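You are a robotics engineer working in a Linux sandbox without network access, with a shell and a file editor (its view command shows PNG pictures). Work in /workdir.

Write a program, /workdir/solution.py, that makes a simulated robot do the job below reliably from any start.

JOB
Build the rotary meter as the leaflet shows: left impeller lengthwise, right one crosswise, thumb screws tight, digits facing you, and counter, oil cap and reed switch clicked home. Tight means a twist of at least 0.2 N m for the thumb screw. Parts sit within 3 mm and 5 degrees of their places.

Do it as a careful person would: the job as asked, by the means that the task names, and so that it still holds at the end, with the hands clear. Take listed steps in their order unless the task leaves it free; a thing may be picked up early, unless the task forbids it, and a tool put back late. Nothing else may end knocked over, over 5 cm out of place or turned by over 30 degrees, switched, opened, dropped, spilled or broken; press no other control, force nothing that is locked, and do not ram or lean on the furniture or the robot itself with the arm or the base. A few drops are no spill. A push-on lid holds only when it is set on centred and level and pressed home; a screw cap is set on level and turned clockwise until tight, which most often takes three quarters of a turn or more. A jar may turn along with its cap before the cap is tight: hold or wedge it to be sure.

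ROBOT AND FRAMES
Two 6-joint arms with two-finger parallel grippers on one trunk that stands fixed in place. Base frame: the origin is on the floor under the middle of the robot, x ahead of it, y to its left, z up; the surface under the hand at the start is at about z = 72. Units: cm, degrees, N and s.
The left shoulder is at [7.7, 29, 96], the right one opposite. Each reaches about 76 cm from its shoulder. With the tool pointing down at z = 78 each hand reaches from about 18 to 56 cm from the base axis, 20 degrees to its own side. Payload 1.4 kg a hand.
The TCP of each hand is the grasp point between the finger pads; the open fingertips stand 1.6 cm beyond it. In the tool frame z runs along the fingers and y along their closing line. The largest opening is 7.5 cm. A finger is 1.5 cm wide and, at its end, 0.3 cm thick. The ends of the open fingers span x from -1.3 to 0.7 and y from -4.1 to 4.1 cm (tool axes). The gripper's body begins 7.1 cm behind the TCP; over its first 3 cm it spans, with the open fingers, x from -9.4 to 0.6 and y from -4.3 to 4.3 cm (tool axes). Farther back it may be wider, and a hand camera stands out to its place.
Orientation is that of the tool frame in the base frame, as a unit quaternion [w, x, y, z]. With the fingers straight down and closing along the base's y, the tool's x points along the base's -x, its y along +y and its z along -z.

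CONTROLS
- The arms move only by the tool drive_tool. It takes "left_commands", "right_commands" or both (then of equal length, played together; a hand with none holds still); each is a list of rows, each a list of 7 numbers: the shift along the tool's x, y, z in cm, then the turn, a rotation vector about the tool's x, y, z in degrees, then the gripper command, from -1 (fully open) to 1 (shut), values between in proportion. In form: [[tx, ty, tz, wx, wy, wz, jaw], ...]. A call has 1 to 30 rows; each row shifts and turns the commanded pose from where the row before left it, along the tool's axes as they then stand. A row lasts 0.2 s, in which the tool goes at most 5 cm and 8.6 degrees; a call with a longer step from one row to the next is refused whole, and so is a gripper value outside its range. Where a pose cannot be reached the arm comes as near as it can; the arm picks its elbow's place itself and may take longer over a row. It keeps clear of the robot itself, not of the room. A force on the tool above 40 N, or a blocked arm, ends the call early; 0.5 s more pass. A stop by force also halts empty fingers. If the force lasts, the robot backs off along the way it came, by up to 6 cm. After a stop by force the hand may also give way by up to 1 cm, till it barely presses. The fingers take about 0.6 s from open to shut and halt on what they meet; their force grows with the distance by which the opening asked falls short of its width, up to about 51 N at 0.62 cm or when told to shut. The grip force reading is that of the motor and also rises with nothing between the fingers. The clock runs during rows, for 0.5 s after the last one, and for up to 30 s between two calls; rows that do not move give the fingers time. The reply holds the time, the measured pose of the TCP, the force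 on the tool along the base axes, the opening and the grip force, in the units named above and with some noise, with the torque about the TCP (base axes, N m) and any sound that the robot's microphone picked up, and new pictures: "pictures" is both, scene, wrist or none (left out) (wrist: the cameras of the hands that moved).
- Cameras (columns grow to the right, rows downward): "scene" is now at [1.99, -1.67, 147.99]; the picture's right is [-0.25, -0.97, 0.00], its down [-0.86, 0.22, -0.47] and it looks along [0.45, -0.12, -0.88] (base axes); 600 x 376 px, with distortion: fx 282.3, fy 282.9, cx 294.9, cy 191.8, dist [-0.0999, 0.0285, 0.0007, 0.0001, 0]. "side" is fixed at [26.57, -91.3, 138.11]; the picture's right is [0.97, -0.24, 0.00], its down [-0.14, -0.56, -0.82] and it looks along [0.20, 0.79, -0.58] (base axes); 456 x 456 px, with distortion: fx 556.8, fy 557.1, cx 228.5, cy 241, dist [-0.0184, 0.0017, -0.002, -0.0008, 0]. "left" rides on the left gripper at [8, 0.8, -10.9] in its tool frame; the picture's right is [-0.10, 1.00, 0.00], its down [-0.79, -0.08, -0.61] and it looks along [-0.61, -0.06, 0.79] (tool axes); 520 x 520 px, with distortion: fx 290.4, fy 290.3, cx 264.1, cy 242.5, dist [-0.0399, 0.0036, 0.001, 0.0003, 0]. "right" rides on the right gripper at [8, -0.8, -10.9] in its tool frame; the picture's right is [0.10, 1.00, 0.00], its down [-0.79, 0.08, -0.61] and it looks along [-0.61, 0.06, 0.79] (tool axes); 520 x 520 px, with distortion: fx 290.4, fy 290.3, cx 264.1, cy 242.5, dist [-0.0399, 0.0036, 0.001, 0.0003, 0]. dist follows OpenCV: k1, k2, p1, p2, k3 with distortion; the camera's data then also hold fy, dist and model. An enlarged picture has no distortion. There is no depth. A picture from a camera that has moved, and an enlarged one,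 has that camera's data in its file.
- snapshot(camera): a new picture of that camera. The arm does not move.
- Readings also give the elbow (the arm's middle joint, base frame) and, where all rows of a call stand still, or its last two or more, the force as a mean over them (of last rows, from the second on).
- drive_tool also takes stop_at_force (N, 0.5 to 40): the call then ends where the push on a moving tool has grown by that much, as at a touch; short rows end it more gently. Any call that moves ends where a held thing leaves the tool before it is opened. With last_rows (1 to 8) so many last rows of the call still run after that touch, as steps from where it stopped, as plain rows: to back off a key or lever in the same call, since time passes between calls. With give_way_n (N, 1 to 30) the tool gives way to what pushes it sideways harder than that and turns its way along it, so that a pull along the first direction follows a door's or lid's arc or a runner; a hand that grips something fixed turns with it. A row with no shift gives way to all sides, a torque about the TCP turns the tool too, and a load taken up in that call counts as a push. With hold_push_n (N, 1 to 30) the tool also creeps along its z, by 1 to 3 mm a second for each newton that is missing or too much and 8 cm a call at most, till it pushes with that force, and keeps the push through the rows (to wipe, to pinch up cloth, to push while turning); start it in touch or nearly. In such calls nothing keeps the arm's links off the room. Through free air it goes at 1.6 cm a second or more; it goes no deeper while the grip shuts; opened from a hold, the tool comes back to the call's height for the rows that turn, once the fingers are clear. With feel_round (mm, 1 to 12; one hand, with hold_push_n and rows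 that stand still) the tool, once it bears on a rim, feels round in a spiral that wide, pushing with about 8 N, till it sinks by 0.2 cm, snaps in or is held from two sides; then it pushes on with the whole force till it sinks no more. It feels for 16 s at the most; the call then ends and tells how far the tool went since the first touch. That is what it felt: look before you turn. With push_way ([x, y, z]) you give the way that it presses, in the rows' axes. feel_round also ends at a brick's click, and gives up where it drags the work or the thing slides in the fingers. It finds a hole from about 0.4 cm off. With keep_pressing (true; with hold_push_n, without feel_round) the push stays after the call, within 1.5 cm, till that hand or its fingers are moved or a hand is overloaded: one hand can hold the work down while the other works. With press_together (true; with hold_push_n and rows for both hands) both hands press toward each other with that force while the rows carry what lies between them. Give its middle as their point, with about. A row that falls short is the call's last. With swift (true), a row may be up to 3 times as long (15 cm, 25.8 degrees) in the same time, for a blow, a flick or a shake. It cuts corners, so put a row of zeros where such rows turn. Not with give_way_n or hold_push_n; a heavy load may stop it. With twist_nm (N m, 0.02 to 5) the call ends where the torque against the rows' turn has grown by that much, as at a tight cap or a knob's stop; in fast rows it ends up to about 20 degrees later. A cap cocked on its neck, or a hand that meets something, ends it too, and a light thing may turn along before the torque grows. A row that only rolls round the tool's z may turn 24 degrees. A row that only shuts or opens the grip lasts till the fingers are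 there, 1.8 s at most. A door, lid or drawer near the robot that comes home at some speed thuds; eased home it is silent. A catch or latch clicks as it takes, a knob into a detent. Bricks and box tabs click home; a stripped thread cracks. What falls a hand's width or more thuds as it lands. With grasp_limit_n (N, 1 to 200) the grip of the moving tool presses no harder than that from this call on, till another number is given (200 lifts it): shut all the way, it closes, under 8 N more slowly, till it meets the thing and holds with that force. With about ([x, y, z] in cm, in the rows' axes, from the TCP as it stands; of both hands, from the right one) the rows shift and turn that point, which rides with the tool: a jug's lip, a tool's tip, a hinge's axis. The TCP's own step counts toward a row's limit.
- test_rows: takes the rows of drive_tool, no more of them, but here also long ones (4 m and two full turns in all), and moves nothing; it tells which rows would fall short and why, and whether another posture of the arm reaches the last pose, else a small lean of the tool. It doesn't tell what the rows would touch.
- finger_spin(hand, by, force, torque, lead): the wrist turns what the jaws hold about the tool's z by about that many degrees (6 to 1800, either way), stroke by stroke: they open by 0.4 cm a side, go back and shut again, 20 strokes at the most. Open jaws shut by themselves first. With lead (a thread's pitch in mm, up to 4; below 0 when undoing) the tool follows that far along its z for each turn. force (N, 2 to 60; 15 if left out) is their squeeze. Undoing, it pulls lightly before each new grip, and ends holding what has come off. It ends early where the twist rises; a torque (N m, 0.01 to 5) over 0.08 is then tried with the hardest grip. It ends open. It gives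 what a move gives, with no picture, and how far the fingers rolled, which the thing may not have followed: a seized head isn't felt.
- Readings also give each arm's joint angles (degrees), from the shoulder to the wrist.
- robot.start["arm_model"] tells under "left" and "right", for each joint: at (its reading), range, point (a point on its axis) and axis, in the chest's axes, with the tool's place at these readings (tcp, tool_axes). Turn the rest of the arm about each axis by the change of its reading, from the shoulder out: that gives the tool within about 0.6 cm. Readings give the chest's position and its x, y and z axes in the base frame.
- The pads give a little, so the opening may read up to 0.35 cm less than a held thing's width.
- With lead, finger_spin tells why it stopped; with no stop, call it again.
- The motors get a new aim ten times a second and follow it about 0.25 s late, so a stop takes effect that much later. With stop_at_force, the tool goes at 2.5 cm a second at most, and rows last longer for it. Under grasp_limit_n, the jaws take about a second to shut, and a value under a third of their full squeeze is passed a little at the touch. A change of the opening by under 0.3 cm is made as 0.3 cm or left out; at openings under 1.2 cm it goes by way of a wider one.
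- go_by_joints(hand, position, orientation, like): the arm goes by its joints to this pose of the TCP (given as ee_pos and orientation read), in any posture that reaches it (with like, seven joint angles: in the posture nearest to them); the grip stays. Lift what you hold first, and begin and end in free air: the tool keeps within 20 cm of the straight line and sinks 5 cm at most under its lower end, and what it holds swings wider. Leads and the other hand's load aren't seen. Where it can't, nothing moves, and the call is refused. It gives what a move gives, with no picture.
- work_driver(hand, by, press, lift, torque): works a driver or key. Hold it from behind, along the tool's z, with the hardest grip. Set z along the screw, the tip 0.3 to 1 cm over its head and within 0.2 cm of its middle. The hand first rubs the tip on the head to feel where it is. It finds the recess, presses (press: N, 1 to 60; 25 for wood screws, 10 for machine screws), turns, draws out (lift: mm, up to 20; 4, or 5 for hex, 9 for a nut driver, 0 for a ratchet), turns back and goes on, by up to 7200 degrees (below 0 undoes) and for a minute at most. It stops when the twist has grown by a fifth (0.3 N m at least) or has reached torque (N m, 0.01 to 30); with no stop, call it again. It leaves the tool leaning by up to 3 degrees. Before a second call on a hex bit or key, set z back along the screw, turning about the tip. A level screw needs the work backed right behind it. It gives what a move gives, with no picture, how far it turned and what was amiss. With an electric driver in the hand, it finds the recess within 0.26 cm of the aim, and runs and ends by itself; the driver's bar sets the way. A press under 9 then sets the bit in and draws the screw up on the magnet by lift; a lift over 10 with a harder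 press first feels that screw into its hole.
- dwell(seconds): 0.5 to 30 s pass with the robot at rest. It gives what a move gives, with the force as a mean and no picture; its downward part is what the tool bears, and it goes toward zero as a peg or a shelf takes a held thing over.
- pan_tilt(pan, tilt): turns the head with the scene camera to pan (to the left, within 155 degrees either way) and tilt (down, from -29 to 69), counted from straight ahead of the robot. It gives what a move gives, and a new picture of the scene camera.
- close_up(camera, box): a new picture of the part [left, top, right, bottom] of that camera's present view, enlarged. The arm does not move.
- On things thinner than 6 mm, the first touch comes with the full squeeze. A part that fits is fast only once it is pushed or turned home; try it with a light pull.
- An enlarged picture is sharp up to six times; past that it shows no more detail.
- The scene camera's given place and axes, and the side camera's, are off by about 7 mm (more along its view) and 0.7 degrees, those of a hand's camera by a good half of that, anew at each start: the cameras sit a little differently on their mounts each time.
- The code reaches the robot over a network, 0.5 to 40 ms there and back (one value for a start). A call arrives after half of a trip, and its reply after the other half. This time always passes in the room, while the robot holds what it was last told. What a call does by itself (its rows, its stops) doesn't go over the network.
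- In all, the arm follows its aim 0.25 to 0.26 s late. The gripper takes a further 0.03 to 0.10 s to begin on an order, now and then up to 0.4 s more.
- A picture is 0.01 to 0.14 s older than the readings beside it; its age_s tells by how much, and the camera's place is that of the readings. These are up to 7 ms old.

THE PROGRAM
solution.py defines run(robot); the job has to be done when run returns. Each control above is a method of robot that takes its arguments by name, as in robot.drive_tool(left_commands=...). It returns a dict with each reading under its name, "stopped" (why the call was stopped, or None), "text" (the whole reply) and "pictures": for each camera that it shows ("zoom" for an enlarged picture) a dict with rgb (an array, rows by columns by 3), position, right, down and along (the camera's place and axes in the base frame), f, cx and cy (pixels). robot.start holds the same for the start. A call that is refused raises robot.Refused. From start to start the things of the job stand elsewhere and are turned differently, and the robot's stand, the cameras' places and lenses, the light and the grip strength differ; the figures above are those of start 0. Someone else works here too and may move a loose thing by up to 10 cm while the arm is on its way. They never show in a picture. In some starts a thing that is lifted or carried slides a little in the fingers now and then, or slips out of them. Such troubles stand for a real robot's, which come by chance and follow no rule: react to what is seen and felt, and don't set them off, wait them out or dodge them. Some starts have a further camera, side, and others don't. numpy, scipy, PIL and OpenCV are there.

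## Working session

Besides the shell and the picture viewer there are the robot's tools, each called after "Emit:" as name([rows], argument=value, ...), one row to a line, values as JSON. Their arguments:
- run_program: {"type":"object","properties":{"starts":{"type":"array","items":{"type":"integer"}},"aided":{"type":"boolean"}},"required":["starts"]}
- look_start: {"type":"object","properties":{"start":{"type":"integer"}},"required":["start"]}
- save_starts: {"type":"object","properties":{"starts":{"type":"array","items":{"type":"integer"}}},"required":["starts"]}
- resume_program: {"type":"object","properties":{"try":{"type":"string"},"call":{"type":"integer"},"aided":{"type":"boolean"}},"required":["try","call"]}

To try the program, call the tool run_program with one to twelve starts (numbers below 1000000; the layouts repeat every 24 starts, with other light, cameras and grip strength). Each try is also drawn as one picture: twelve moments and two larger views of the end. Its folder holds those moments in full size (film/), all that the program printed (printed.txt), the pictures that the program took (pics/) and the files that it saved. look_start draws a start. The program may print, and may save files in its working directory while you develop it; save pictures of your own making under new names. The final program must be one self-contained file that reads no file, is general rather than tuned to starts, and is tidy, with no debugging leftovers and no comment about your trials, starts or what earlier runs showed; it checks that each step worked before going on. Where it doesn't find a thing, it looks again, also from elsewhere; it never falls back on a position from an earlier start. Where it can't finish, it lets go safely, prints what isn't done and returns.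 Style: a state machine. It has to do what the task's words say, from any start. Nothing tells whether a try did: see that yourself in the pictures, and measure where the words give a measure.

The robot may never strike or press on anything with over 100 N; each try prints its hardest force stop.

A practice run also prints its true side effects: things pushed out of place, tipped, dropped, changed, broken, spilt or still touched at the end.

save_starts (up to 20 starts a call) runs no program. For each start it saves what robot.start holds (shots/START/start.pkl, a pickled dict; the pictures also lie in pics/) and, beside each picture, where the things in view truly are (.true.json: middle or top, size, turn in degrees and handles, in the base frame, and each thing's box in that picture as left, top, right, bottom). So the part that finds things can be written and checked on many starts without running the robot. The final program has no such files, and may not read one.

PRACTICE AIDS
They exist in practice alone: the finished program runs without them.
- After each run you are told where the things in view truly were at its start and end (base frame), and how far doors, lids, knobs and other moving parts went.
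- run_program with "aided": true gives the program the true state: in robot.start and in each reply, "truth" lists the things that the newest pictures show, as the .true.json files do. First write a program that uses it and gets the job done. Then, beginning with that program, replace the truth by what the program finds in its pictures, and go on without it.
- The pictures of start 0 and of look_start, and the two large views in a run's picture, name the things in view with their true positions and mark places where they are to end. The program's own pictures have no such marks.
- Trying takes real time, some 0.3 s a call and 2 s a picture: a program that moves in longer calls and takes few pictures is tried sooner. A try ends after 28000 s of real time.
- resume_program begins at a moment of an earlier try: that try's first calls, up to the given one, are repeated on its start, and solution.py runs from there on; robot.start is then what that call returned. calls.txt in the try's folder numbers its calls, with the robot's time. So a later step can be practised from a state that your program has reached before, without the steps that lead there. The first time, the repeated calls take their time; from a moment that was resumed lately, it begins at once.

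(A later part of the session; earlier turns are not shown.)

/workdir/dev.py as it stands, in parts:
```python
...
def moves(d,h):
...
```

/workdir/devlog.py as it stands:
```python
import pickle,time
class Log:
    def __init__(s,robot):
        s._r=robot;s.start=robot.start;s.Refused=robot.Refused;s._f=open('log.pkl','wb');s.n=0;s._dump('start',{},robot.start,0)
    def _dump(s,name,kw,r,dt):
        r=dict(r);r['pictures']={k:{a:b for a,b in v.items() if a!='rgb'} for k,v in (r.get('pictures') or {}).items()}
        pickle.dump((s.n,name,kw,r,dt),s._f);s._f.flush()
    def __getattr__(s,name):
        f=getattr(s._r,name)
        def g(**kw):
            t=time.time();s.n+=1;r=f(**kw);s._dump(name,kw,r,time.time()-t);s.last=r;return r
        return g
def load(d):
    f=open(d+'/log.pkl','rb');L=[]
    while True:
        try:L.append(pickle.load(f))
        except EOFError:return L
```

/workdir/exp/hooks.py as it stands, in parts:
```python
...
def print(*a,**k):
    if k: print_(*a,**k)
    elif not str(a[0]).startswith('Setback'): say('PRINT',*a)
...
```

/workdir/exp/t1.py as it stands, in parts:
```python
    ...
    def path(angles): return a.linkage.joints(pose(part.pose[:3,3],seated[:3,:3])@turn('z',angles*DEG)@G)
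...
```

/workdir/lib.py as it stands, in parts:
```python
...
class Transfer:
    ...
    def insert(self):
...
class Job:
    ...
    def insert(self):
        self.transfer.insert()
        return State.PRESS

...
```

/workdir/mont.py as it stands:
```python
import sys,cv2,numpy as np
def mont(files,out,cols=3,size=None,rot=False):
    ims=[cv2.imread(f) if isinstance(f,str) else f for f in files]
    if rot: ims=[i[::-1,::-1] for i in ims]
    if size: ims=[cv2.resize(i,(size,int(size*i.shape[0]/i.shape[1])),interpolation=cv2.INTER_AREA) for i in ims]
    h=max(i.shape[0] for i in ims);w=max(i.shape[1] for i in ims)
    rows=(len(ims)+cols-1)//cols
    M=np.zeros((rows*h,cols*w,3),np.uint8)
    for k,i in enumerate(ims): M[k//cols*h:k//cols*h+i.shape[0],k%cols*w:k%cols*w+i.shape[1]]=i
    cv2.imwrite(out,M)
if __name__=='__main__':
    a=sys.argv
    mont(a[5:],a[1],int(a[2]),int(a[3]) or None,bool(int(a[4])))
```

View /tmp/m.png

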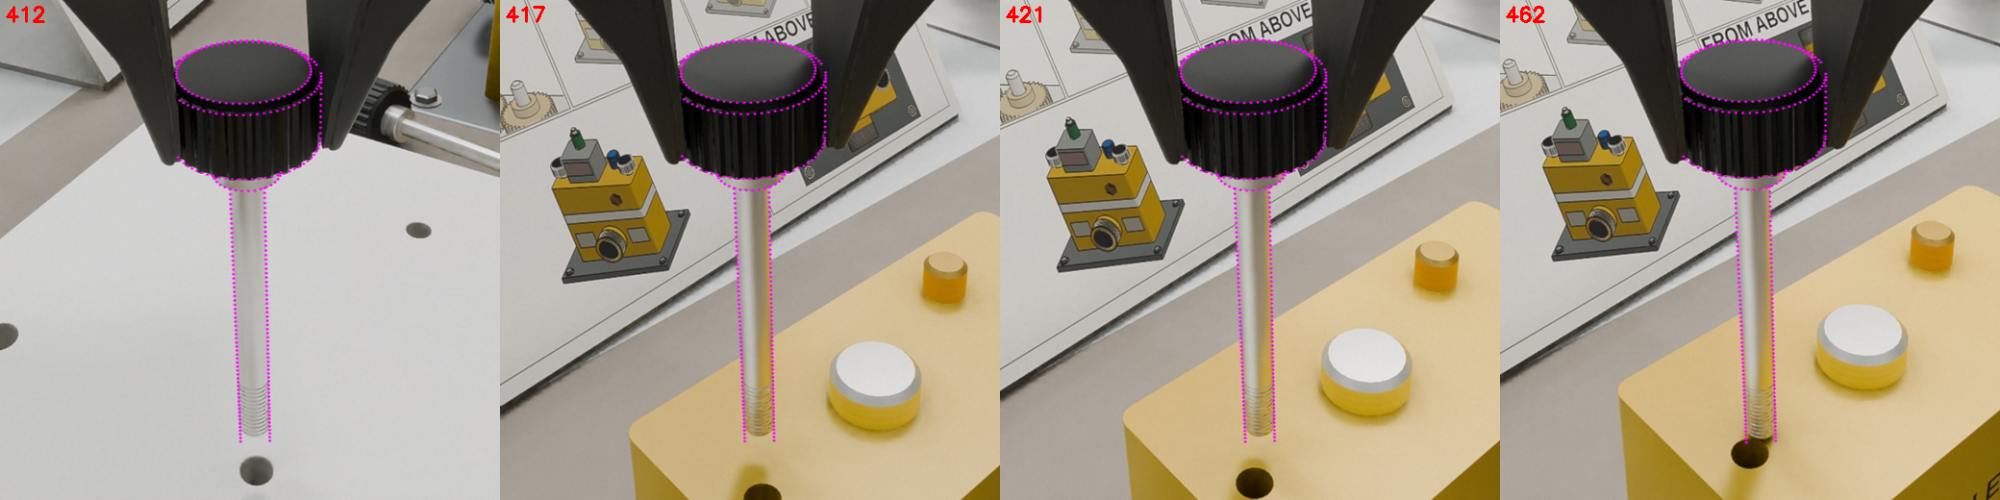

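```bash
cd /workdir && awk '/PLAN ball bearing -> right/{f=1} f{print; n++} n>150{exit}' runs/017_start5/out.txt | grep -v "body m\|plate m" | cut -c1-170
```

```text
PLAN ball bearing -> right ball bearing right c2.2 w2.20 pinch [0. 0. 1.2] rel15 [44. 52. 85. 28. -1. 3.] [30. 49. 74. 50. -13. 59.]
APPROACH #239 t347
	#241 r bearing m0.59 n244 s0.9 [0.06 -0.03 0.08 0.32 0.18 -1.1 ] 
GRASP #241 t355
	#243 r bearing m0.56 n244 s1.3 [-0.07 0.05 0.08 0.08 0.11 0.09] 
	trim 0 x2 [0. -0.12] [0. 0.02 -0.01 0.7 0.39 -1.09] h1.06
	#246 r bearing m0.56 n244 s0.8 [0.01 -0.04 0.05 0.03 -0.02 0.03] 
	trim 0 x0 [0.03 -0.01] [0.03 -0.01 -0.01 0.71 0.38 -1.05] h1.04
LIFT #248 t364
	#250 r bearing m0.51 n201 s1.2 [0.15 0.15 -0.07 0.61 -0.78 0.31] 
	in hand [-0.12 -0. -0.01 -0.6 -1.19 0.94] w 2.01 TRUE [-7.6 -7.6 3.1] foot 2.5 yaw 57 tilt 1 belief [-7.66 -7.5 3.06] yaw -0 tilt 2
CARRY #250 t366
	#252 r bearing m0.50 n199 s0.8 [0.1 -0.04 -0.1 0.09 -0.15 0.04] 
INSERT #253 t372
	#255 r bearing m0.49 n198 s1.1 [0.12 -0.05 -0.11 -0.14 -0.11 -0.28] 
	trim 3.8 x0 [0.01 -0. ] [0.01 -0. -0. -0.29 1.1 0.38] h4.34
	= right ball bearing [0.14 0. 0.53 -0.97 0.07 -0.27] TRUE [1.6 0. 7.7] foot 7.1 yaw -13 tilt 1 belief [1.59 0.14 7.68] yaw -70 tilt 1
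PRESS #258 t380
	= right ball bearing [0.13 0.05 0.47 -0.93 0.05 -0.22] TRUE [1.6 0. 7.7] foot 7.1 yaw -13 tilt 1 belief [1.54 0.13 7.62] yaw -70 tilt 1
RELEASE #259 t381
CHECK #261 t384
	#263 r bearing m0.61 n158 s3.5 [-0.02 0.03 0.53 -1.36 1.76 1.65] 
SETBACK #263 t384 the right ball bearing does not sit right
	= right ball bearing [0.05 0. 0.44 -1.34 1.73 1.64] TRUE [1.6 0. 7.6] foot 7.0 yaw -13 tilt 2 belief [1.59 0.06 7.59] yaw -68 tilt 2
CHOOSE #263 t384
PLAN ball bearing -> right ball bearing right c2.9 w2.20 pinch [0. 0. 1.2] rel15 [30. 49. 72. 47. -7. 27.] [30. 49. 74. 50. -13. 59.]
APPROACH #263 t384
	#265 r bearing m0.42 n163 s1.5 [-0.09 -0. 0.17 0.02 -0.41 0.63] 
GRASP #265 t391
	#267 r bearing m0.55 n163 s1.4 [-0.08 0.06 0.05 0.11 0.3 0.05] 
	trim 0 x1 [-0.11 0.02] [-0.05 -0.07 0.03 0.33 -0.03 0.39] h1.16
	#269 r bearing m0.55 n164 s0.7 [-0.05 -0.01 0.03 -0.07 0.14 0.1 ] 
	trim 0 x0 [-0.08 -0.07] [-0.08 -0.07 0.04 0.29 0.07 0.49] h1.16
LIFT #271 t398
	#273 r bearing m0.47 n204 s0.4 [0.04 0.01 -0.01 -0.23 -0.09 0.46] 
	in hand [0.07 0.01 0.03 -0.23 -0.01 -0.87] w 2.01 TRUE [1.5 -0.1 9.9] foot 9.3 yaw -12 tilt 2 belief [1.49 -0.04 9.86] yaw -67 tilt 2
CARRY #273 t400
	#275 r bearing m0.48 n204 s0.4 [0.03 -0.01 -0.02 0.03 -0.2 0.33] 
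INSERT #276 t404
	#278 r bearing m0.47 n204 s1.3 [0.06 -0.04 -0.06 0.04 -0.14 0.69] 
	trim 3.8 x3 [0.01 -0.1 ] [-0.01 -0.05 0.01 -0.17 1.27 -0.89] h4.42
	#283 r bearing m0.46 n204 s0.6 [0.02 -0. -0.02 -0.03 0.06 -0.01] 
	trim 3.8 x0 [-0.03 -0.06] [-0.03 -0.06 0.02 -0.25 1.22 -0.82] h4.41
	= right ball bearing [0.05 0.04 0.57 -0.86 0.24 0.9 ] TRUE [1.6 0. 7.7] foot 7.1 yaw -45 tilt 1 belief [1.55 0.05 7.72] yaw -99 tilt 1
PRESS #286 t416
	= right ball bearing [0.05 0.07 0.51 -0.82 0.28 0.93] TRUE [1.6 0. 7.7] foot 7.1 yaw -45 tilt 1 belief [1.52 0.05 7.66] yaw -99 tilt 1
RELEASE #287 t417
CHECK #289 t420
	#291 r bearing m0.62 n157 s3.4 [-0.01 0.03 0.51 -1.99 1.19 -0.18] 
SETBACK #291 t420 the right ball bearing does not sit right
	= right ball bearing [0.04 -0. 0.43 -1.96 1.17 -0.18] TRUE [1.6 0. 7.6] foot 7.0 yaw -45 tilt 2 belief [1.59 0.05 7.58] yaw -100 tilt 3
CHOOSE #291 t420
PLAN ball bearing -> right ball bearing right c2.9 w2.20 pinch [0. 0. 1.2] rel15 [30. 50. 71. 49. -11. 39.] [30. 49. 74. 50. -13. 59.]
APPROACH #291 t420
	#293 r bearing m0.45 n164 s1.2 [-0.02 -0.06 0.11 0.13 0.01 0.01] 
GRASP #293 t426
	#295 r bearing m0.54 n164 s0.9 [-0.06 0.05 0.05 -0.04 -0.04 0.1 ] 
	trim 0 x0 [0.03 0.06] [0.03 0.06 -0.02 0.96 0.06 -0.19] h1.02
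LIFT #297 t431
	#299 r bearing m0.50 n206 s1.2 [0.18 -0.02 -0.07 -0.34 -1.05 0.06] 
	in hand [-0.02 -0. 0.09 -0.58 -0.84 0.29] w 2.05 TRUE [1.6 0. 10. ] foot 9.4 yaw -45 tilt 1 belief [1.63 0.09 9.92] yaw -100 tilt 2
CARRY #299 t434
	#301 r bearing m0.48 n204 s0.7 [0.06 -0.02 -0.06 0.19 -0.06 0.6 ] 
INSERT #302 t437
	#304 r bearing m0.48 n203 s0.8 [0.06 -0.02 -0.06 -0.15 0.09 -0.1 ] 
	trim 3.8 x1 [-0.12 -0. ] [0.05 -0.02 -0.01 0.2 1.19 -0.85] h4.59
	#307 r bearing m0.49 n203 s0.9 [0.02 0. -0. -0.08 -0.13 -0.19] 
	trim 3.8 x0 [0.05 -0.02] [0.05 -0.02 -0.01 0.2 1.24 -0.62] h4.58
	= right ball bearing [0.07 0.11 0.63 -0.97 -0.01 0.61] TRUE [1.5 0. 7.8] foot 7.2 yaw -65 tilt 1 belief [1.48 0.07 7.78] yaw -119 tilt 1
PRESS #310 t447
	= right ball bearing [0.09 0.08 0.56 -1.01 -0.02 0.59] TRUE [1.5 0. 7.8] foot 7.2 yaw -65 tilt 1 belief [1.51 0.09 7.71] yaw -119 tilt 1
RELEASE #311 t448
CHECK #313 t451
	#315 r bearing m0.60 n155 s0.7 [0. 0.03 0.05 0.04 0.01 0.38] 
	= right ball bearing [0.01 0.03 0.03 0.04 0.01 0.37] TRUE [1.6 0. 7.2] foot 6.6 yaw -64 tilt 0 belief [1.57 0.01 7.18] yaw -120 tilt 0
CHOOSE #315 t451
PLAN timing gear -> left timing gear right c0.9 w3.10 pinch [0. 0. 1.] rel10 [52. 38. 113. 22. -6. 39.] [33. 56. 59. 56. 3. -17.]
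APPROACH #315 t451
	#317 r gear m0.86 n367 s0.9 [-0.2 -0.08 0.02 0.15 0.39 0.01] 
GRASP #317 t457
	#319 r gear m0.92 n367 s2.4 [-0.07 -0.02 0.16 0.03 0.17 -0.02] 
	trim 0 x6 [1.16 1.03] [1.2 1.02 -1.07 2.54 -2.16 -0.63] h3.37
	#326 r gear m0.91 n367 s6.0 [-0.14 -0.1 -0.04 -0.16 0.18 0. ] 
	trim 0 x6 [1.15 0.98] [1.17 0.97 -1.03 2.5 -2.09 -0.65] h3.40
	#333 r gear m0.91 n367 s0.7 [-0.01 -0. 0.03 0.02 0.02 -0.04] 
	trim 0 x6 [1.16 0.97] [1.2 0.96 -1.04 2.52 -2.07 -0.73] h3.37
SETBACK #342 t477 the fingers do not get down to the timing gear
RECOVER #342 t477
CALIBRATE #342 t477
CHOOSE #342 t477
PLAN timing gear -> left timing gear right c0.8 w3.10 pinch [0. 0. 1.] rel15 [54. 36. 117. 18. -11. 51.] [33. 50. 70. 46. 5. -17.]
APPROACH #342 t477
	#344 r gear m0.80 n367 s2.6 [0.27 0.13 0.12 0.34 -0.43 -0.13] 
GRASP #344 t482
	#346 r gear m0.82 n367 s1.6 [0.07 0.07 0.13 0.15 -0.24 -0.04] 
	trim 0 x6 [0.49 0.47] [-0.15 0.15 -0.02 0.41 0.95 -0.59] h5.38
	#353 r gear m0.83 n367 s1.4 [0.02 -0.13 -0.14 -0.26 -0.07 -0.05] 
	trim 0 x3 [-0.14 0.08] [-0.11 0.07 0.01 0.3 0.85 -0.66] h5.44
	#357 r gear m0.83 n367 s1.1 [0.04 0.01 -0.08 -0.05 -0.09 0. ] 
	trim 0 x0 [-0.1 0.08] [-0.1 0.08 -0. 0.29 0.81 -0.65] h5.46
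SETBACK #360 t502 the fingers do not get down to the timing gear
RECOVER #360 t502
CALIBRATE #360 t502
CHOOSE #360 t502
PLAN timing gear -> left timing gear right c0.8 w3.10 pinch [0. 0. 1.] rel15 [54. 36. 116. 21. -13. 61.] [33. 50. 70. 46. 5. -17.]
APPROACH #360 t502
	#362 r gear m0.78 n366 s1.9 [0.11 0.19 0.22 0.33 -0.33 0.1 ] 
GRASP #362 t506
	#364 r gear m0.82 n368 s2.3 [0.14 0.05 0.16 0.17 -0.29 -0.03] 
	trim 0 x4 [0.02 -0.17] [-0.02 -0. 0.01 -0.51 0.78 0.45] h25.19
	#369 r gear m0.00 n0 s0.0 [0. 0. -0. 0. 0. 0.] REJ
SETBACK #369 t518 the timing gear is no longer where it was
RECOVER #369 t518
CALIBRATE #369 t518
CHOOSE #369 t518
PLAN timing gear -> left timing gear right c0.8 w3.10 pinch [0. 0. 1.] rel15 [54. 36. 116. 21. -13. 61.] [33. 50. 70. 46. 5. -17.]
APPROACH #369 t518
	#371 r gear m0.77 n366 s2.1 [0.2 0.09 0.2 0.23 -0.41 -0.27] 
GRASP #371 t523
	#373 r gear m0.81 n368 s1.2 [-0.05 0.11 0.12 0.18 -0.03 0.11] 
	trim 0 x3 [-0.23 0.16] [-0.02 -0. 0.01 0.33 0.55 0.1 ] h20.71
	#377 r gear m0.00 n0 s0.0 [0. 0. 0. 0. 0. 0.] REJ
SETBACK #377 t532 the timing gear is no longer where it was
RECOVER #377 t532
CALIBRATE #377 t532
CHOOSE #377 t532
PLAN timing gear -> left timing gear right c0.8 w3.10 pinch [0. 0. 1.] rel15 [54. 36. 116. 21. -13. 61.] [33. 50. 70. 46. 5. -17.]
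APPROACH #377 t532
	#379 r gear m0.77 n366 s1.5 [0.12 0.09 0.17 0.17 -0.34 -0.07] 
```

```bash
cd /workdir && cat > mv.py <<'E'
from dev import *
a=sys.argv;d=glob.glob('runs/'+a[1].replace('_','_start'))[0];h=a[2]
for m in moves(d,h):
    if int(a[3])<=m['n']<=int(a[4]):
        ex=[l for l in m['r']['text'].split('\n') if not l.startswith(('left','right','t:','chest','head p'))]
        print(re.sub(' +',' ',' '.join(map(str,(m['n'],len(m['A']),'t%.1f'%m['r']['t'],'aim',m['A'][-1].round(1),'lag',(m['A'][-1]-m['q']).round(1),'pre',(m['A'][max(-2,-len(m['A']))]-m['q']).round(1),m['r'][h+'_ee_pos'],'F',m['r'][h+'_ft_force'],ex or '')))))
E
./py mv.py 017_5 right 316 324;./py mv.py 017_5 right 360 369; python3 - <<'E'
import sys;sys.path.insert(0,'/workdir')
from devlog import load
for l in load('/workdir/runs/017_start5'):
    if l[0] in (366,): print(l[3]['text'])
E
```

```text
316 16 t457.0 aim [ 51.7 32.4 111.7 28.3 -5.5 38.2] lag [-0.2 -0. -0.3 -0.3 -0.4 0.1] pre [ 0.2 1.6 0.6 -1.4 0.8 -0.8] [26.51, -1.76, 77.44] F [1.8, 0.6, 1.8] 
318 10 t459.1 aim [ 51.9 36.1 111.8 23.7 -5.8 38.1] lag [-0. 3.7 -0.3 -4.7 -0.8 0. ] pre [-0.3 5.4 -0.3 -5.9 -1.9 0.1] [26.48, -1.76, 77.42] F [0.8, 0.3, 1.0] 
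320 4 t460.0 aim [ 52. 32.1 111.7 23.8 -5.9 38.1] lag [ 0. -0.3 -0.2 -4.7 -0.9 0. ] pre [-0. 3.6 -0.2 -6.3 -2.4 0. ] [26.47, -1.76, 77.41] F [1.3, 0.1, 1.5] 
321 4 t460.8 aim [ 52. 32.1 111.7 23.8 -5.9 38.1] lag [-0. -0.4 -0.1 -4.9 -0.9 -0. ] pre [-0. -0.4 -0.1 -6.7 -2.7 -0. ] [26.46, -1.76, 77.41] F [1.5, 0.4, 1.3] 
322 4 t461.5 aim [ 52. 32.1 111.7 23.8 -5.9 38.1] lag [-0. -0.4 -0.2 -4.8 -0.9 -0. ] pre [-0. -0.4 -0.2 -6.6 -2.8 -0. ] [26.45, -1.77, 77.4] F [0.8, 0.0, 1.2] 
323 4 t462.3 aim [ 52. 32.1 111.8 23.8 -5.9 38.1] lag [-0. -0.3 -0.2 -4.8 -0.9 -0. ] pre [-0. -0.3 -0.2 -6.6 -2.8 -0. ] [26.44, -1.78, 77.4] F [0.9, 0.2, 1.3] 
324 4 t463.0 aim [ 52. 32.1 111.8 23.8 -5.9 38.1] lag [-0. -0.3 -0.2 -4.8 -0.9 -0. ] pre [-0. -0.3 -0.2 -6.6 -2.8 -0. ] [26.43, -1.78, 77.39] F [0.3, -0.3, 2.2] 
360 17 t501.9 aim [ 53.4 35.6 116.3 19.2 -11.3 49. ] lag [-0. 9. -0.3 -0.1 0. -0. ] pre [-0. 11.1 -0.2 -0. 0. -0. ] [28.57, 0.44, 79.48] F [-0.3, -1.6, 0.8] 
361 9 t506.5 aim [ 53.2 30.2 115.1 27.5 -12.2 59.7] lag [-0.1 7.1 -0.8 0.2 1.1 -0.2] pre [-0.6 9.2 0. -1.1 -0.4 0.8] [28.0, -0.69, 81.45] F [-0.3, -1.0, -2.6] 
363 17 t511.1 aim [ 53.2 33.7 115.7 21.3 -12.3 59.9] lag [ 0. 7.2 -0.2 0.2 -0.2 -0. ] pre [-0. 9.4 -0.9 -1. 1.6 -0.2] [28.77, 0.86, 79.8] F [1.7, 1.8, -0.4] 
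365 5 t512.8 aim [ 53.3 26.2 115.7 21.3 -12.7 60. ] lag [-0.1 6.5 -0.2 -0.1 0.6 -0.2] pre [-0.1 10. 0. 0.6 0. -0.2] [29.88, 1.92, 84.17] F [1.1, 1.9, -1.9] 
366 5 t514.4 aim [ 53.3 19.3 115.8 21.4 -12.5 60.1] lag [ 0.1 6.5 -0.3 0.1 0.4 0. ] pre [ 0. 9.8 -0.1 0.9 1.1 0. ] [30.53, 2.88, 88.78] F [1.5, 2.8, -0.5] 
367 5 t515.9 aim [ 53.3 12.4 115.8 21.3 -12.4 60.2] lag [-0. 6.7 -0.2 0.1 0.1 -0.1] pre [ 0. 9.9 -0.1 1. 1. -0.1] [30.77, 3.44, 93.58] F [2.0, 1.6, -1.5] 
368 5 t517.5 aim [ 53.3 5.4 115.9 21.3 -12.4 60.2] lag [ 0. 6.8 -0.4 0.1 -0.1 0. ] pre [ 0. 10.1 -0.2 0.9 0.8 0. ] [30.68, 3.37, 98.38] F [2.2, 0.4, -1.1] 
t: 514.4
left_ee_pos: [13.4, 50.58, 102.23]
left_orientation: [0.137, -0.563, 0.809, 0.098]
left_ft_force: [0.1, 0.0, -0.1]
left_wrist_torque: [-0.01, 0.02, -0.02]
left_width: 1.84
left_grasp_force: 0.1
left_joint angles: [-70.1, -19.0, 0.0, 110.4, 69.2, 90.1, -0.4]
left_elbow: [3.69, 23.79, 120.99]
right_ee_pos: [30.53, 2.88, 88.78]
right_orientation: [0.232, 0.086, 0.957, 0.155]
right_ft_force: [1.5, 2.8, -0.5]
right_wrist_torque: [-0.02, 0.02, 0.02]
right_width: 4.26
right_grasp_force: 0.0
right_joint angles: [53.3, 12.8, 0.0, 116.0, 21.3, 102.9, 60.2]
right_elbow: [10.69, -23.7, 121.71]
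right joints allow a turn about the tool's z of: [50.0, -190.0]
chest position: [-0.01, 0.02, 96.0]
chest axes: [[1.0, 0.0, 0.0], [0.0, 1.0, 0.0], [0.0, 0.0, 1.0]]
head pan, tilt: [-6.5, 59.0]
```

```bash
cd /workdir && ls runs/017_start5 runs/017_start5/film; cat exp/e5.py | head -30; cat devlog.py; python3 - <<'E'
import sys;sys.path.insert(0,'/workdir')
from devlog import load
for l in load('/workdir/runs/017_start5'):
    if l[0] in (318,360): print(l[3]['text'][-900:], {k:v for k,v in l[3].items() if not k.startswith(('left','right','text','truth','pict'))})
E
```

```text
runs/017_start5:
calls.txt
film
film.png
fits.pkl
lay19.pkl
log.pkl
out.txt
pics
printed.txt
solution.py

runs/017_start5/film:
00_0s.png
01_42s.png
02_71s.png
03_98s.png
04_127s.png
05_162s.png
06_194s.png
07_243s.png
08_304s.png
09_382s.png
10_473s.png
11_573s.png
def run(robot):
    robot=Log(robot);A=[SArm(robot,h) for h in('left','right')]
    q0=[np.array([-5*a.k.mirror,42,78,38,0,0])*DEG for a in A]
    for a,q in zip(A,q0): a.goq(q)
    def both(D):
        kw={}
        for a,q,rows in zip(A,q0,D):
            R=[]
            for d in rows:
                T=a.k.tool(q+np.array(d)*DEG);s=step_of(inverse(a.T)@T);a.T=T;R.append([*map(float,s[:3]),*map(float,s[3:]/DEG),-1])
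            kw[a.h+'_commands']=R
        return robot.drive_tool(**kw)
    Z=np.zeros(6);rng=np.random.default_rng(0)
    mode=int(robot.start['pictures']['scene']['f']*10)==2823
    if mode:
        tri=np.r_[np.arange(1,11),[10]*4,np.arange(9,-11,-1),[-10]*4,np.arange(-9,8),0,0]/10
        for amp in(([0,0,2.6,0,0,0],[1.2,3.2,0,0,0,0]),([0,0,0,2.4,2.4,2.4],[0,3.2,-2.6,2.4,0,0])):
            for x in tri: both([[x*np.array(a)]*2 for a in amp])
    else:
        H=np.array([.42,1.75,1.3,1,1,.8]);S=np.array([0,-.3,-.15,0,0,0]);g=Z.copy();lag=Z.copy()
        for i in range(70):
            d=rng.choice([-.6,-.3,0,0,.3,.6],6)*[.5,.5,1,1,1,1]-np.sign(g)*(abs(g)>1.5)*.3;g=g+d;lag=np.where(d!=0,np.sign(d)*H,lag)
            e=g+S+np.sign(d)*H
            both([[e-d-.15*np.sign(d)*H,e-d/2,e,e,e,g+S],[g+S+lag]*6])
import pickle,time
class Log:
    def __init__(s,robot):
        s._r=robot;s.start=robot.start;s.Refused=robot.Refused;s._f=open('log.pkl','wb');s.n=0;s._dump('start',{},robot.start,0)
    def _dump(s,name,kw,r,dt):
        r=dict(r);r['pictures']={k:{a:b for a,b in v.items() if a!='rgb'} for k,v in (r.get('pictures') or {}).items()}
        pickle.dump((s.n,name,kw,r,dt),s._f);s._f.flush()
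    def __getattr__(s,name):
        f=getattr(s._r,name)
        def g(**kw):
            t=time.time();s.n+=1;r=f(**kw);s._dump(name,kw,r,time.time()-t);s.last=r;return r
        return g
def load(d):
    f=open(d+'/log.pkl','rb');L=[]
    while True:
        try:L.append(pickle.load(f))
        except EOFError:return L
59, 102.23]
left_orientation: [0.137, -0.563, 0.809, 0.098]
left_ft_force: [-0.6, 0.6, -0.5]
left_wrist_torque: [0.04, 0.05, 0.0]
left_width: 1.84
left_grasp_force: 0.1
left_joint angles: [-70.1, -19.0, 0.0, 110.4, 69.2, 90.1, -0.4]
left_elbow: [3.69, 23.79, 120.99]
right_ee_pos: [26.48, -1.76, 77.42]
right_orientation: [0.075, -0.118, 0.99, 0.013]
right_ft_force: [0.8, 0.3, 1.0]
right_wrist_torque: [-0.06, 0.04, -0.04]
right_width: 4.26
right_grasp_force: 0.0
right_joint angles: [52.0, 32.5, 0.0, 111.9, 28.6, 95.0, 38.1]
right_elbow: [15.89, -17.32, 118.31]
right hand out of reach, approached as far as the arm can: row 1 (row 1: the arm would meet the robot's body; short by 0.9 cm and 0.0 degrees)
right joints allow a turn about the tool's z of: [80.0, -100.0]
chest position: [-0.01, 0.02, 96.0]
chest axes: [[1.0, 0.0, 0.0], [0.0, 1.0, 0.0], [0.0, 0.0, 1.0]]
head pan, tilt: [-6.5, 59.0] {'stopped': None, 't': 459.1, 'chest position': [-0.01, 0.02, 96.0], 'chest axes': [[1.0, 0.0, 0.0], [0.0, 1.0, 0.0], [0.0, 0.0, 1.0]], 'head pan, tilt': [-6.5, 59.0]}
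102.23]
left_orientation: [0.137, -0.563, 0.809, 0.098]
left_ft_force: [0.1, -0.6, -0.6]
left_wrist_torque: [-0.02, -0.01, 0.02]
left_width: 1.84
left_grasp_force: 0.0
left_joint angles: [-70.1, -19.0, 0.0, 110.4, 69.2, 90.1, -0.4]
left_elbow: [3.69, 23.79, 120.99]
right_ee_pos: [28.57, 0.44, 79.48]
right_orientation: [0.171, -0.023, 0.983, 0.057]
right_ft_force: [-0.3, -1.6, 0.8]
right_wrist_torque: [0.01, 0.02, 0.04]
right_width: 4.26
right_grasp_force: 0.0
right_joint angles: [53.5, 26.6, 0.0, 116.5, 19.4, 101.4, 49.0]
right_elbow: [14.19, -18.9, 119.6]
right hand out of reach, approached as far as the arm can: row 11 (row 11: the arm would meet the robot's body; short by 0.6 cm and 1.0 degrees)
right joints allow a turn about the tool's z of: [70.0, -150.0]
chest position: [-0.01, 0.02, 96.0]
chest axes: [[1.0, 0.0, 0.0], [0.0, 1.0, 0.0], [0.0, 0.0, 1.0]]
head pan, tilt: [-6.5, 59.0] {'stopped': None, 't': 501.9, 'chest position': [-0.01, 0.02, 96.0], 'chest axes': [[1.0, 0.0, 0.0], [0.0, 1.0, 0.0], [0.0, 0.0, 1.0]], 'head pan, tilt': [-6.5, 59.0]}
```

```bash
cd /workdir && python3 - <<'E'
import sys,glob,re;sys.path.insert(0,'/workdir')
from devlog import load
for d in sorted(glob.glob('runs/01[1-7]*')):
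    k=0
    try: L=load(d)
    except Exception: continue
    for l in L:
        for line in l[3]['text'].split('\n'):
            if 'out of reach' in line or 'short by' in line:
                k+=1
                if k<9: print(d[5:],l[0],line[:5],line[line.find('can:')+4:][:170])
    if k: print(d,k)
E
cat exp/simple.py | head -40
```

```text
011_start0 154 right  row 1 (row 1: the arm can't take that pose from this posture; short by 0.0 cm and 4.0 degrees)
runs/011_start0 1
017_start5 316 right  row 13 (row 13: the arm would meet the robot's body; short by 0.4 cm and 1.0 degrees)
017_start5 318 right  row 1 (row 1: the arm would meet the robot's body; short by 0.9 cm and 0.0 degrees)
017_start5 320 right  row 1 (row 1: the arm would meet the robot's body; short by 0.8 cm and 2.0 degrees)
017_start5 321 right  row 1 (row 1: the arm would meet the robot's body; short by 1.0 cm and 3.0 degrees)
017_start5 322 right  row 1 (row 1: the arm would meet the robot's body; short by 1.0 cm and 3.0 degrees)
017_start5 323 right  row 1 (row 1: the arm would meet the robot's body; short by 1.0 cm and 3.0 degrees)
017_start5 324 right  row 1 (row 1: the arm would meet the robot's body; short by 1.0 cm and 3.0 degrees)
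017_start5 325 right  row 1 (row 1: the arm would meet the robot's body; short by 1.0 cm and 3.0 degrees)
runs/017_start5 31
DOWN=pose(rotation=np.diag([-1.,1,-1]))
def tp(p,yaw=0,pitch=0,side=0): return pose(p)@turn('z',yaw*DEG)@turn('y',-pitch*DEG)@turn('x',side*DEG)@DOWN
def read_tool(r,h):
    q=r[h+'_orientation'];return pose(r[h+'_ee_pos'],Rotation.from_quat([*q[1:],q[0]]).as_matrix())
class SArm:
    def __init__(s,robot,h):
        s.robot=robot;s.h=h;s.k=Linkage(robot.start,h);s.T=read_tool(robot.start,h);s.q=s.k.joints(s.T);s.jaw=-1
    def play(s,Q,**kw):
        rows=[]
        for q in Q:
            T=s.k.tool(q);d=step_of(inverse(s.T)@T);rows.append([*map(float,d[:3]),*map(float,d[3:]/DEG),s.jaw]);s.T=T;s.q=q
        for i in range(0,len(rows),30): r=s.robot.drive_tool(**{s.h+'_commands':rows[i:i+30]},**(kw if i+30>=len(rows) else {}))
        s.r=r;return r
    def goq(s,q,wait=3,**kw):
        n=1
        while True:
            Q=np.linspace(s.q,q,n+1);T=s.k.tool(Q);D=np.array([step_of(inverse(a)@b) for a,b in zip(T,T[1:])])
            if length(D[:,:3]).max()<4.8 and length(D[:,3:]).max()<8.3*DEG:break
            n+=1
        return s.play(list(Q[1:])+[q]*wait,**kw)
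    def go(s,T,**kw):
        q=s.k.joints(T)
        assert s.k.margin(q)>0,q/DEG
        return s.goq(q,**kw)
def px(p,P):
    d=np.array(P)-p['position']
    return p['cx']+p['f']*d@p['right']/(d@p['along']),p['cy']+p['f']*d@p['down']/(d@p['along'])
def campose(p): return pose(p['position'],Rotation.from_matrix(np.array([p['right'],p['down'],p['along']]).T).as_matrix())
def body_from_truth(tr):
    P=[t for t in tr if t['name']=='dowel pin'];y=P[0]['yaw']*DEG;R=turn('z',y)
    t=min(P,key=lambda t:np.array(t['centre'])@R[:3,0])
    return pose([*t['centre'][:2],72])@R@shift(26.5,5.0)
```

View /workdir/runs/017_start5/film/10_473s.png

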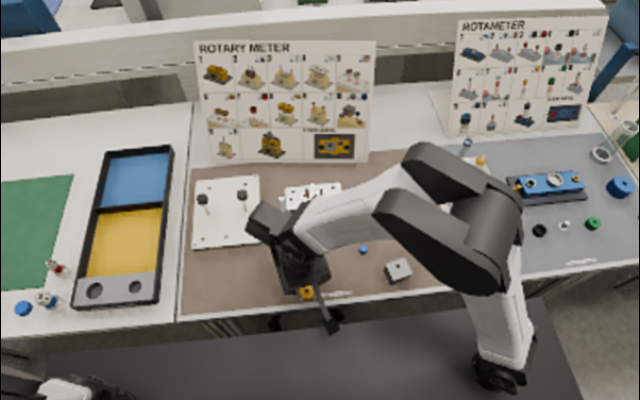

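```bash
cd /workdir && python3 - <<'E'
import sys,glob,re;sys.path.insert(0,'/workdir')
from devlog import load
import numpy as np
for d in ['runs/017_start0','runs/017_start21','runs/013_start0']:
    L=load(d);S={}
    for l in L[1:]: S.setdefault(l[1],[]).append(l[4])
    print(d,{k:(len(v),round(sum(v))) for k,v in S.items()})
    X=np.array([[1,len(l[2].get('left_commands') or l[2].get('right_commands')),l[4]] for l in L[1:] if l[1]=='drive_tool'])
    print(np.linalg.lstsq(X[:,:2],X[:,2],rcond=None)[0],X[:,1].sum(),[l[3].get('t') for l in L if 't' in l[3]][-1])
E
grep -h "cpu\|END" runs/017_start0/out.txt runs/017_start21/out.txt | tr '\n' ' '; cat src/h_plan.py
```

```text
runs/017_start0 {'drive_tool': (493, 1230), 'go_by_joints': (2, 1), 'close_up': (324, 343), 'pan_tilt': (1, 3)}
[1.31370382 0.16878029] 3451.0 1062.7
runs/017_start21 {'drive_tool': (515, 1338), 'go_by_joints': (3, 2), 'close_up': (354, 359), 'pan_tilt': (1, 3)}
[1.21337798 0.19763215] 3606.0 1142.2
runs/013_start0 {'drive_tool': (207, 626), 'go_by_joints': (2, 1), 'pan_tilt': (1, 3), 'close_up': (111, 164)}
[1.07376747 0.22800963] 1769.0 496.3
	cpu 21 END #820 t1063 cpu 115 	cpu 20 	cpu 14 END #873 t1142 cpu 121 # ---------------------------------------------------------------------------
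# Planning: which hand takes a part how, and by what way it goes
# ---------------------------------------------------------------------------

DOWN = pose(rotation=np.diag([-1.0, 1.0, -1.0]))
YAWS = np.arange(0, 360, 10)
PITCHES = np.arange(-140, 141, 5)
LEAST_ROOM, AMPLE_ROOM = 0.2, 0.6       # between an open finger and the part


class Grasps:
    """All ways to hold a kind of part: one row for each grip and pitch, one column for each yaw.

    spare tells by how much fingers that come from the side may stay back, and still reach past the part's axis.
    """

    def __init__(self, kind):
        rows = [self._row(kind, grip, pitch) for grip in kind.grips for pitch in PITCHES * DEG]
        self.frames, self.widths, self.spare, self.costs = map(np.array, zip(*rows))
        self.period = len(YAWS) // kind.folds if kind.folds else 1

    @staticmethod
    def _row(kind, grip, pitch):
        frames = turn("z", YAWS * DEG) @ grip.frame @ turn("y", -pitch) @ DOWN @ pose(-PINCH)
        skin = apply(inverse(frames), kind.shape.skin[::3])
        fingers, rest = Hand(grip.width).distances(skin)
        fits = np.where(abs(skin[..., 1]) > grip.width / 2 + 0.1, fingers, 1).min(1) > 0.3
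        if grip.pitches:
            fits = grip.pitches[0] <= pitch / DEG <= grip.pitches[1]
        fits &= (rest.min(1) > 1.2) & np.isin(YAWS, grip.yaws or YAWS)
        spare = 0.6 + (0.55 * abs(np.cos(pitch)) - 0.22) / abs(np.sin(pitch)) if abs(pitch) > 44 * DEG else 0.01
        return frames, grip.width, spare, np.where(fits, grip.cost, np.inf)


@functools.cache
def grasps_of(kind):
    return Grasps(kind)


def off_the_table(tools, hand):
    """Tool poses, drawn back along their z as far as it takes for the fingertips to clear the table."""
    sunk = np.maximum(TABLE + 0.03 - apply(tools, hand.tips)[..., 2].min(-1), 0)
    raised = np.array(tools)
    raised[..., :3, 3] += tools[..., :3, 2] * (sunk / np.minimum(tools[..., 2, 2], -0.1))[..., None]
    return raised


def tightness(room, scale):
    """The cost of having only so much room."""
    return np.where(room > 0.02, (scale / np.maximum(room, 0.02)) ** 2, np.inf)


class Clutter:
    """What stands on the table, as points of its skin."""

    CELL, CORNER, CELLS = 0.5, np.array([-40.0, -100.0]), (300, 400)

    def __init__(self, points):
        self.points = points
        self.heights = np.full(self.CELLS, TABLE, np.float32)
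        np.maximum.at(self.heights, self._cells(points), points[:, 2])
        self.heights = cv2.dilate(self.heights, cv2.getStructuringElement(cv2.MORPH_ELLIPSE, (11, 11)))

    def _cells(self, points):
        cells = np.clip((points[..., :2] - self.CORNER) / self.CELL, 0, np.subtract(self.CELLS, 1)).astype(int)
        return cells[..., 0], cells[..., 1]

    def height_near(self, points):
        return self.heights[self._cells(points)]

    def clearances(self, tools, hand):
        """For each tool pose and the way down to it, the room round the fingers and round the rest of the hand."""
        away = self.points - tools[:, :3, 3].mean(0)
        near = self.points[length(away[:, :2]) < 19]
        rooms = np.full(len(tools), 9.0), apply(tools, hand.corners)[..., 2].min(1) - TABLE
        for rise in (0.0, 2.5):
            distances = hand.distances(apply(inverse(tools), near - rise * UP).astype(np.float32))
            rooms = [np.minimum(room, gaps.min(1, initial=9)) for room, gaps in zip(rooms, distances)]
            near = near[near[:, 2] > tools[:, 2, 3].min()]
        return rooms

    def room(self, points, above=0.2):
        """How far, seen from above, points lie from all that rises higher than so much over the table."""
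        return KDTree(self.points[self.points[:, 2] > TABLE + above, :2]).query(points[..., :2])[0]

    def opening(self, tool, width):
        """How wide to open the fingers round a part: as wide as the things next to it allow."""
        room = self.clearances(tool[None], Hand(width + 2 * LEAST_ROOM))[0][0]
        most = AMPLE_ROOM if abs(tool[2, 1]) < 0.1 else 1.5 * LEAST_ROOM
        return min(width + 2 * np.clip(LEAST_ROOM + 0.6 * room, LEAST_ROOM, most), WIDEST)

    def route(self, arm, goal, clearance=2.0):
        """Joints from where the arm is to the goal's, raised over whatever lies between."""
        linkage = arm.linkage
        tools = linkage.tool(np.linspace(arm.joints, goal, 60))
        hands = [Hand(width, linkage.mirror) for width in (arm.width, WIDEST * (1 - arm.jaw) / 2)]
        points = np.vstack([part for hand in hands for part in (hand.tips, hand.corners)])
        if arm.held:
            points = np.vstack([points, apply(arm.held.frame, arm.held.shape.skin[::5])])
        swept = apply(tools, points)
        level = tools[:, 2, 3] + np.maximum((self.height_near(swept) + clearance - swept[..., 2]).max(1), 0)
        level = maximum_filter1d(level, 15)
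        raised = tools.copy()
        raised[:, 2, 3] = np.minimum(np.maximum.accumulate(level), np.maximum.accumulate(level[::-1])[::-1])
        return timed(linkage, linkage.joints(np.array([tools[0], *raised, tools[-1]])), 14 if arm.held else 19)


def timed(linkage, path, speed):
    """Rows along a path of joints, with a soft start and end; speed is in cm/s."""
    tools = linkage.tool(path)
    gaps = np.array([gap_between(a, b) for a, b in zip(tools, tools[1:])])
    run = np.r_[0, np.cumsum(np.maximum(length(gaps[:, :3]), 25 * length(gaps[:, 3:])))]
    steps = np.convolve(np.ones(1 + int(run[-1] / (0.2 * speed))), (1, 3, 3, 2, 0.7))
    marks = np.cumsum(steps) / steps.sum() * run[-1]
    return np.array([np.interp(marks, run, angles) for angles in path.T]).T


class Access:
    """The cost of each grasp, by each arm, of a part at a frame, to which the hand goes down from rise above.

    The room that a row of grasps has among the clutter is counted in only when that row is checked.
    """

    def __init__(self, arms, clutter, kind, frame, rise):
        self.arms, self.clutter, self.grasps = arms, clutter, grasps_of(kind)
        self.tools = frame @ self.grasps.frames
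        self.costs = np.full((len(arms), *self.grasps.costs.shape), np.inf)
        self.checked = set()
        usable = np.isfinite(self.grasps.costs) & (self.tools[..., 2, 2] < -0.2)
        tools = self.tools[usable]
        pitch, lean = -np.arcsin(tools[:, 2, :2].T) / DEG
        for arm, costs in zip(arms, self.costs):
            margin = np.minimum(arm.margin(tools), arm.margin(shift(z=rise) @ tools))
            costs[usable] = (self.grasps.costs[usable] / 2 + ((pitch - 8) / 50) ** 2 + (lean / 25) ** 2
                             + np.where(margin > 0, 1.5 * np.exp(-abs(margin) / (10 * DEG)), np.inf))

    def check(self, side, row):
        """Tells whether the row was still to be checked."""
        costs = self.costs[side, row]
        usable = np.isfinite(costs)
        if (side, row) in self.checked or not usable.any():
            return False
        self.checked.add((side, row))
        hand = Hand(self.grasps.widths[row] + 2 * LEAST_ROOM, self.arms[side].linkage.mirror)
        tools = off_the_table(self.tools[row, usable], hand)
        drawn_back = length((tools - self.tools[row, usable])[:, :3, 3]) / self.grasps.spare[row]
        tips = apply(tools, hand.tips)[..., 2].min(1) - TABLE
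        fingers, rest = self.clutter.clearances(tools, hand)
        costs[usable] += (np.where(drawn_back < 1, 3 * drawn_back ** 2, np.inf)
                          + tightness(tips + 0.05, 0.08) + tightness(fingers, 0.25) + tightness(rest, 0.9))
        return True

    def least(self):
        while self.check(*np.unravel_index(self.costs.argmin(), self.costs.shape)[:2]):
            pass
        return self.costs.min()


@dataclass
class Plan:
    """A hand takes a part with the tool at grasp in the part's frame, and sets it at a place, turned by spin."""

    cost: float
    arm: Arm
    part: Thing
    grasp: np.ndarray
    width: float
    place: Place
    spin: np.ndarray


def cheapest(plans):
    return min(plans, key=lambda plan: plan.cost)


class Planner:
    """Finds the cheapest way to bring a part to a place: at once, or by setting it down and taking it anew."""

    DETOUR = 3.0

    def __init__(self, arms, clutter, meter, part):
        self.arms, self.clutter, self.meter, self.part = arms, clutter, meter, part
        self.grasps = grasps_of(part.kind)
        self.taking = Access(arms, clutter, part.kind, part.pose, 2.5)

    def plan(self, place):
        setting = self._access(place)
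        direct = self._best(self.taking, setting, place)
        if direct.cost < self.DETOUR + self.taking.least() + setting.least() + 0.7:
            return direct
        return cheapest([direct, *self.detours(place)])

    def detours(self, place):
        """Ways by a spare place, until one is found that can hardly be bettered."""
        setting = self._access(place)
        least = self.DETOUR + self.taking.least() + setting.least()
        best = np.inf
        for count, spare in enumerate(self._spare_places()):
            if best <= least + 1 + 0.05 * count:
                return
            resting = self._access(spare)
            detour = self._best(self.taking, resting, spare)
            detour.cost += self.DETOUR + self._best(resting, setting, place).cost
            best = min(best, detour.cost)
            yield detour

    def _access(self, place):
        frame = shift(z=place.drop) @ self.meter @ place.frame
        return Access(self.arms, self.clutter, place.kind, frame, place.entry + 1.5)

    def _best(self, taking, setting, place):
        """Grasps that differ by a turn after which the part looks the same are one and the same hold."""
        period = self.grasps.period
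        ends = [end.costs.reshape(*end.costs.shape[:2], -1, period) for end in (taking, setting)]
        while True:
            total = ends[0].min(2) + ends[1].min(2)
            side, row, phase = np.unravel_index(total.argmin(), total.shape)
            if not (taking.check(side, row) or setting.check(side, row)):
                break
        first, last = (costs[side, row, :, phase].argmin() * period + phase for costs in ends)
        return Plan(total.min(), self.arms[side], self.part, self.grasps.frames[row, first], self.grasps.widths[row],
                    place, turn("z", (YAWS[last] - YAWS[first]) * DEG))

    def _spare_places(self):
        """Empty holes of the rack, then free spots of the mat that both hands reach well."""
        kind, room = self.part.kind, self.clutter.room
        for hole in kind.holes:
            if room(apply(self.meter, hole), RACK_TOP + 0.5) > length(kind.shape.corners[:, :2]).max() + 0.5:
                yield Place("rack", kind, shift(*hole), ((RACK_TOP - hole[2], 0),))
        spots = np.array(list(itertools.product(range(-28, 29, 2), range(-18, 13, 2), (0,))))
        points = apply(self.meter, spots)
        awkward = np.max([abs(length((points - arm.linkage.base)[:, :2]) - 40) for arm in self.arms], 0)
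        awkward += 5 * np.maximum(kind.shape.radius + 3 - room(points), 0)
        rest = kind.rests[bool(kind.holes)]
        for _ in range(5):
            spot = spots[awkward.argmin()]
            awkward[length(spots - spot) < 7] = np.inf
            for frame in turn("z", np.arange(0, 360, 30 if rest.lying or kind.folds else 360) * DEG) @ rest.frame:
                frame = pose(spot - apply(frame, kind.shape.middle) * (1, 1, 0)) @ frame
                if room(apply(self.meter @ frame, kind.shape.skin)).min() > 1.2:
                    yield Place("mat", kind, frame, leeway=0.6, push=0)
```

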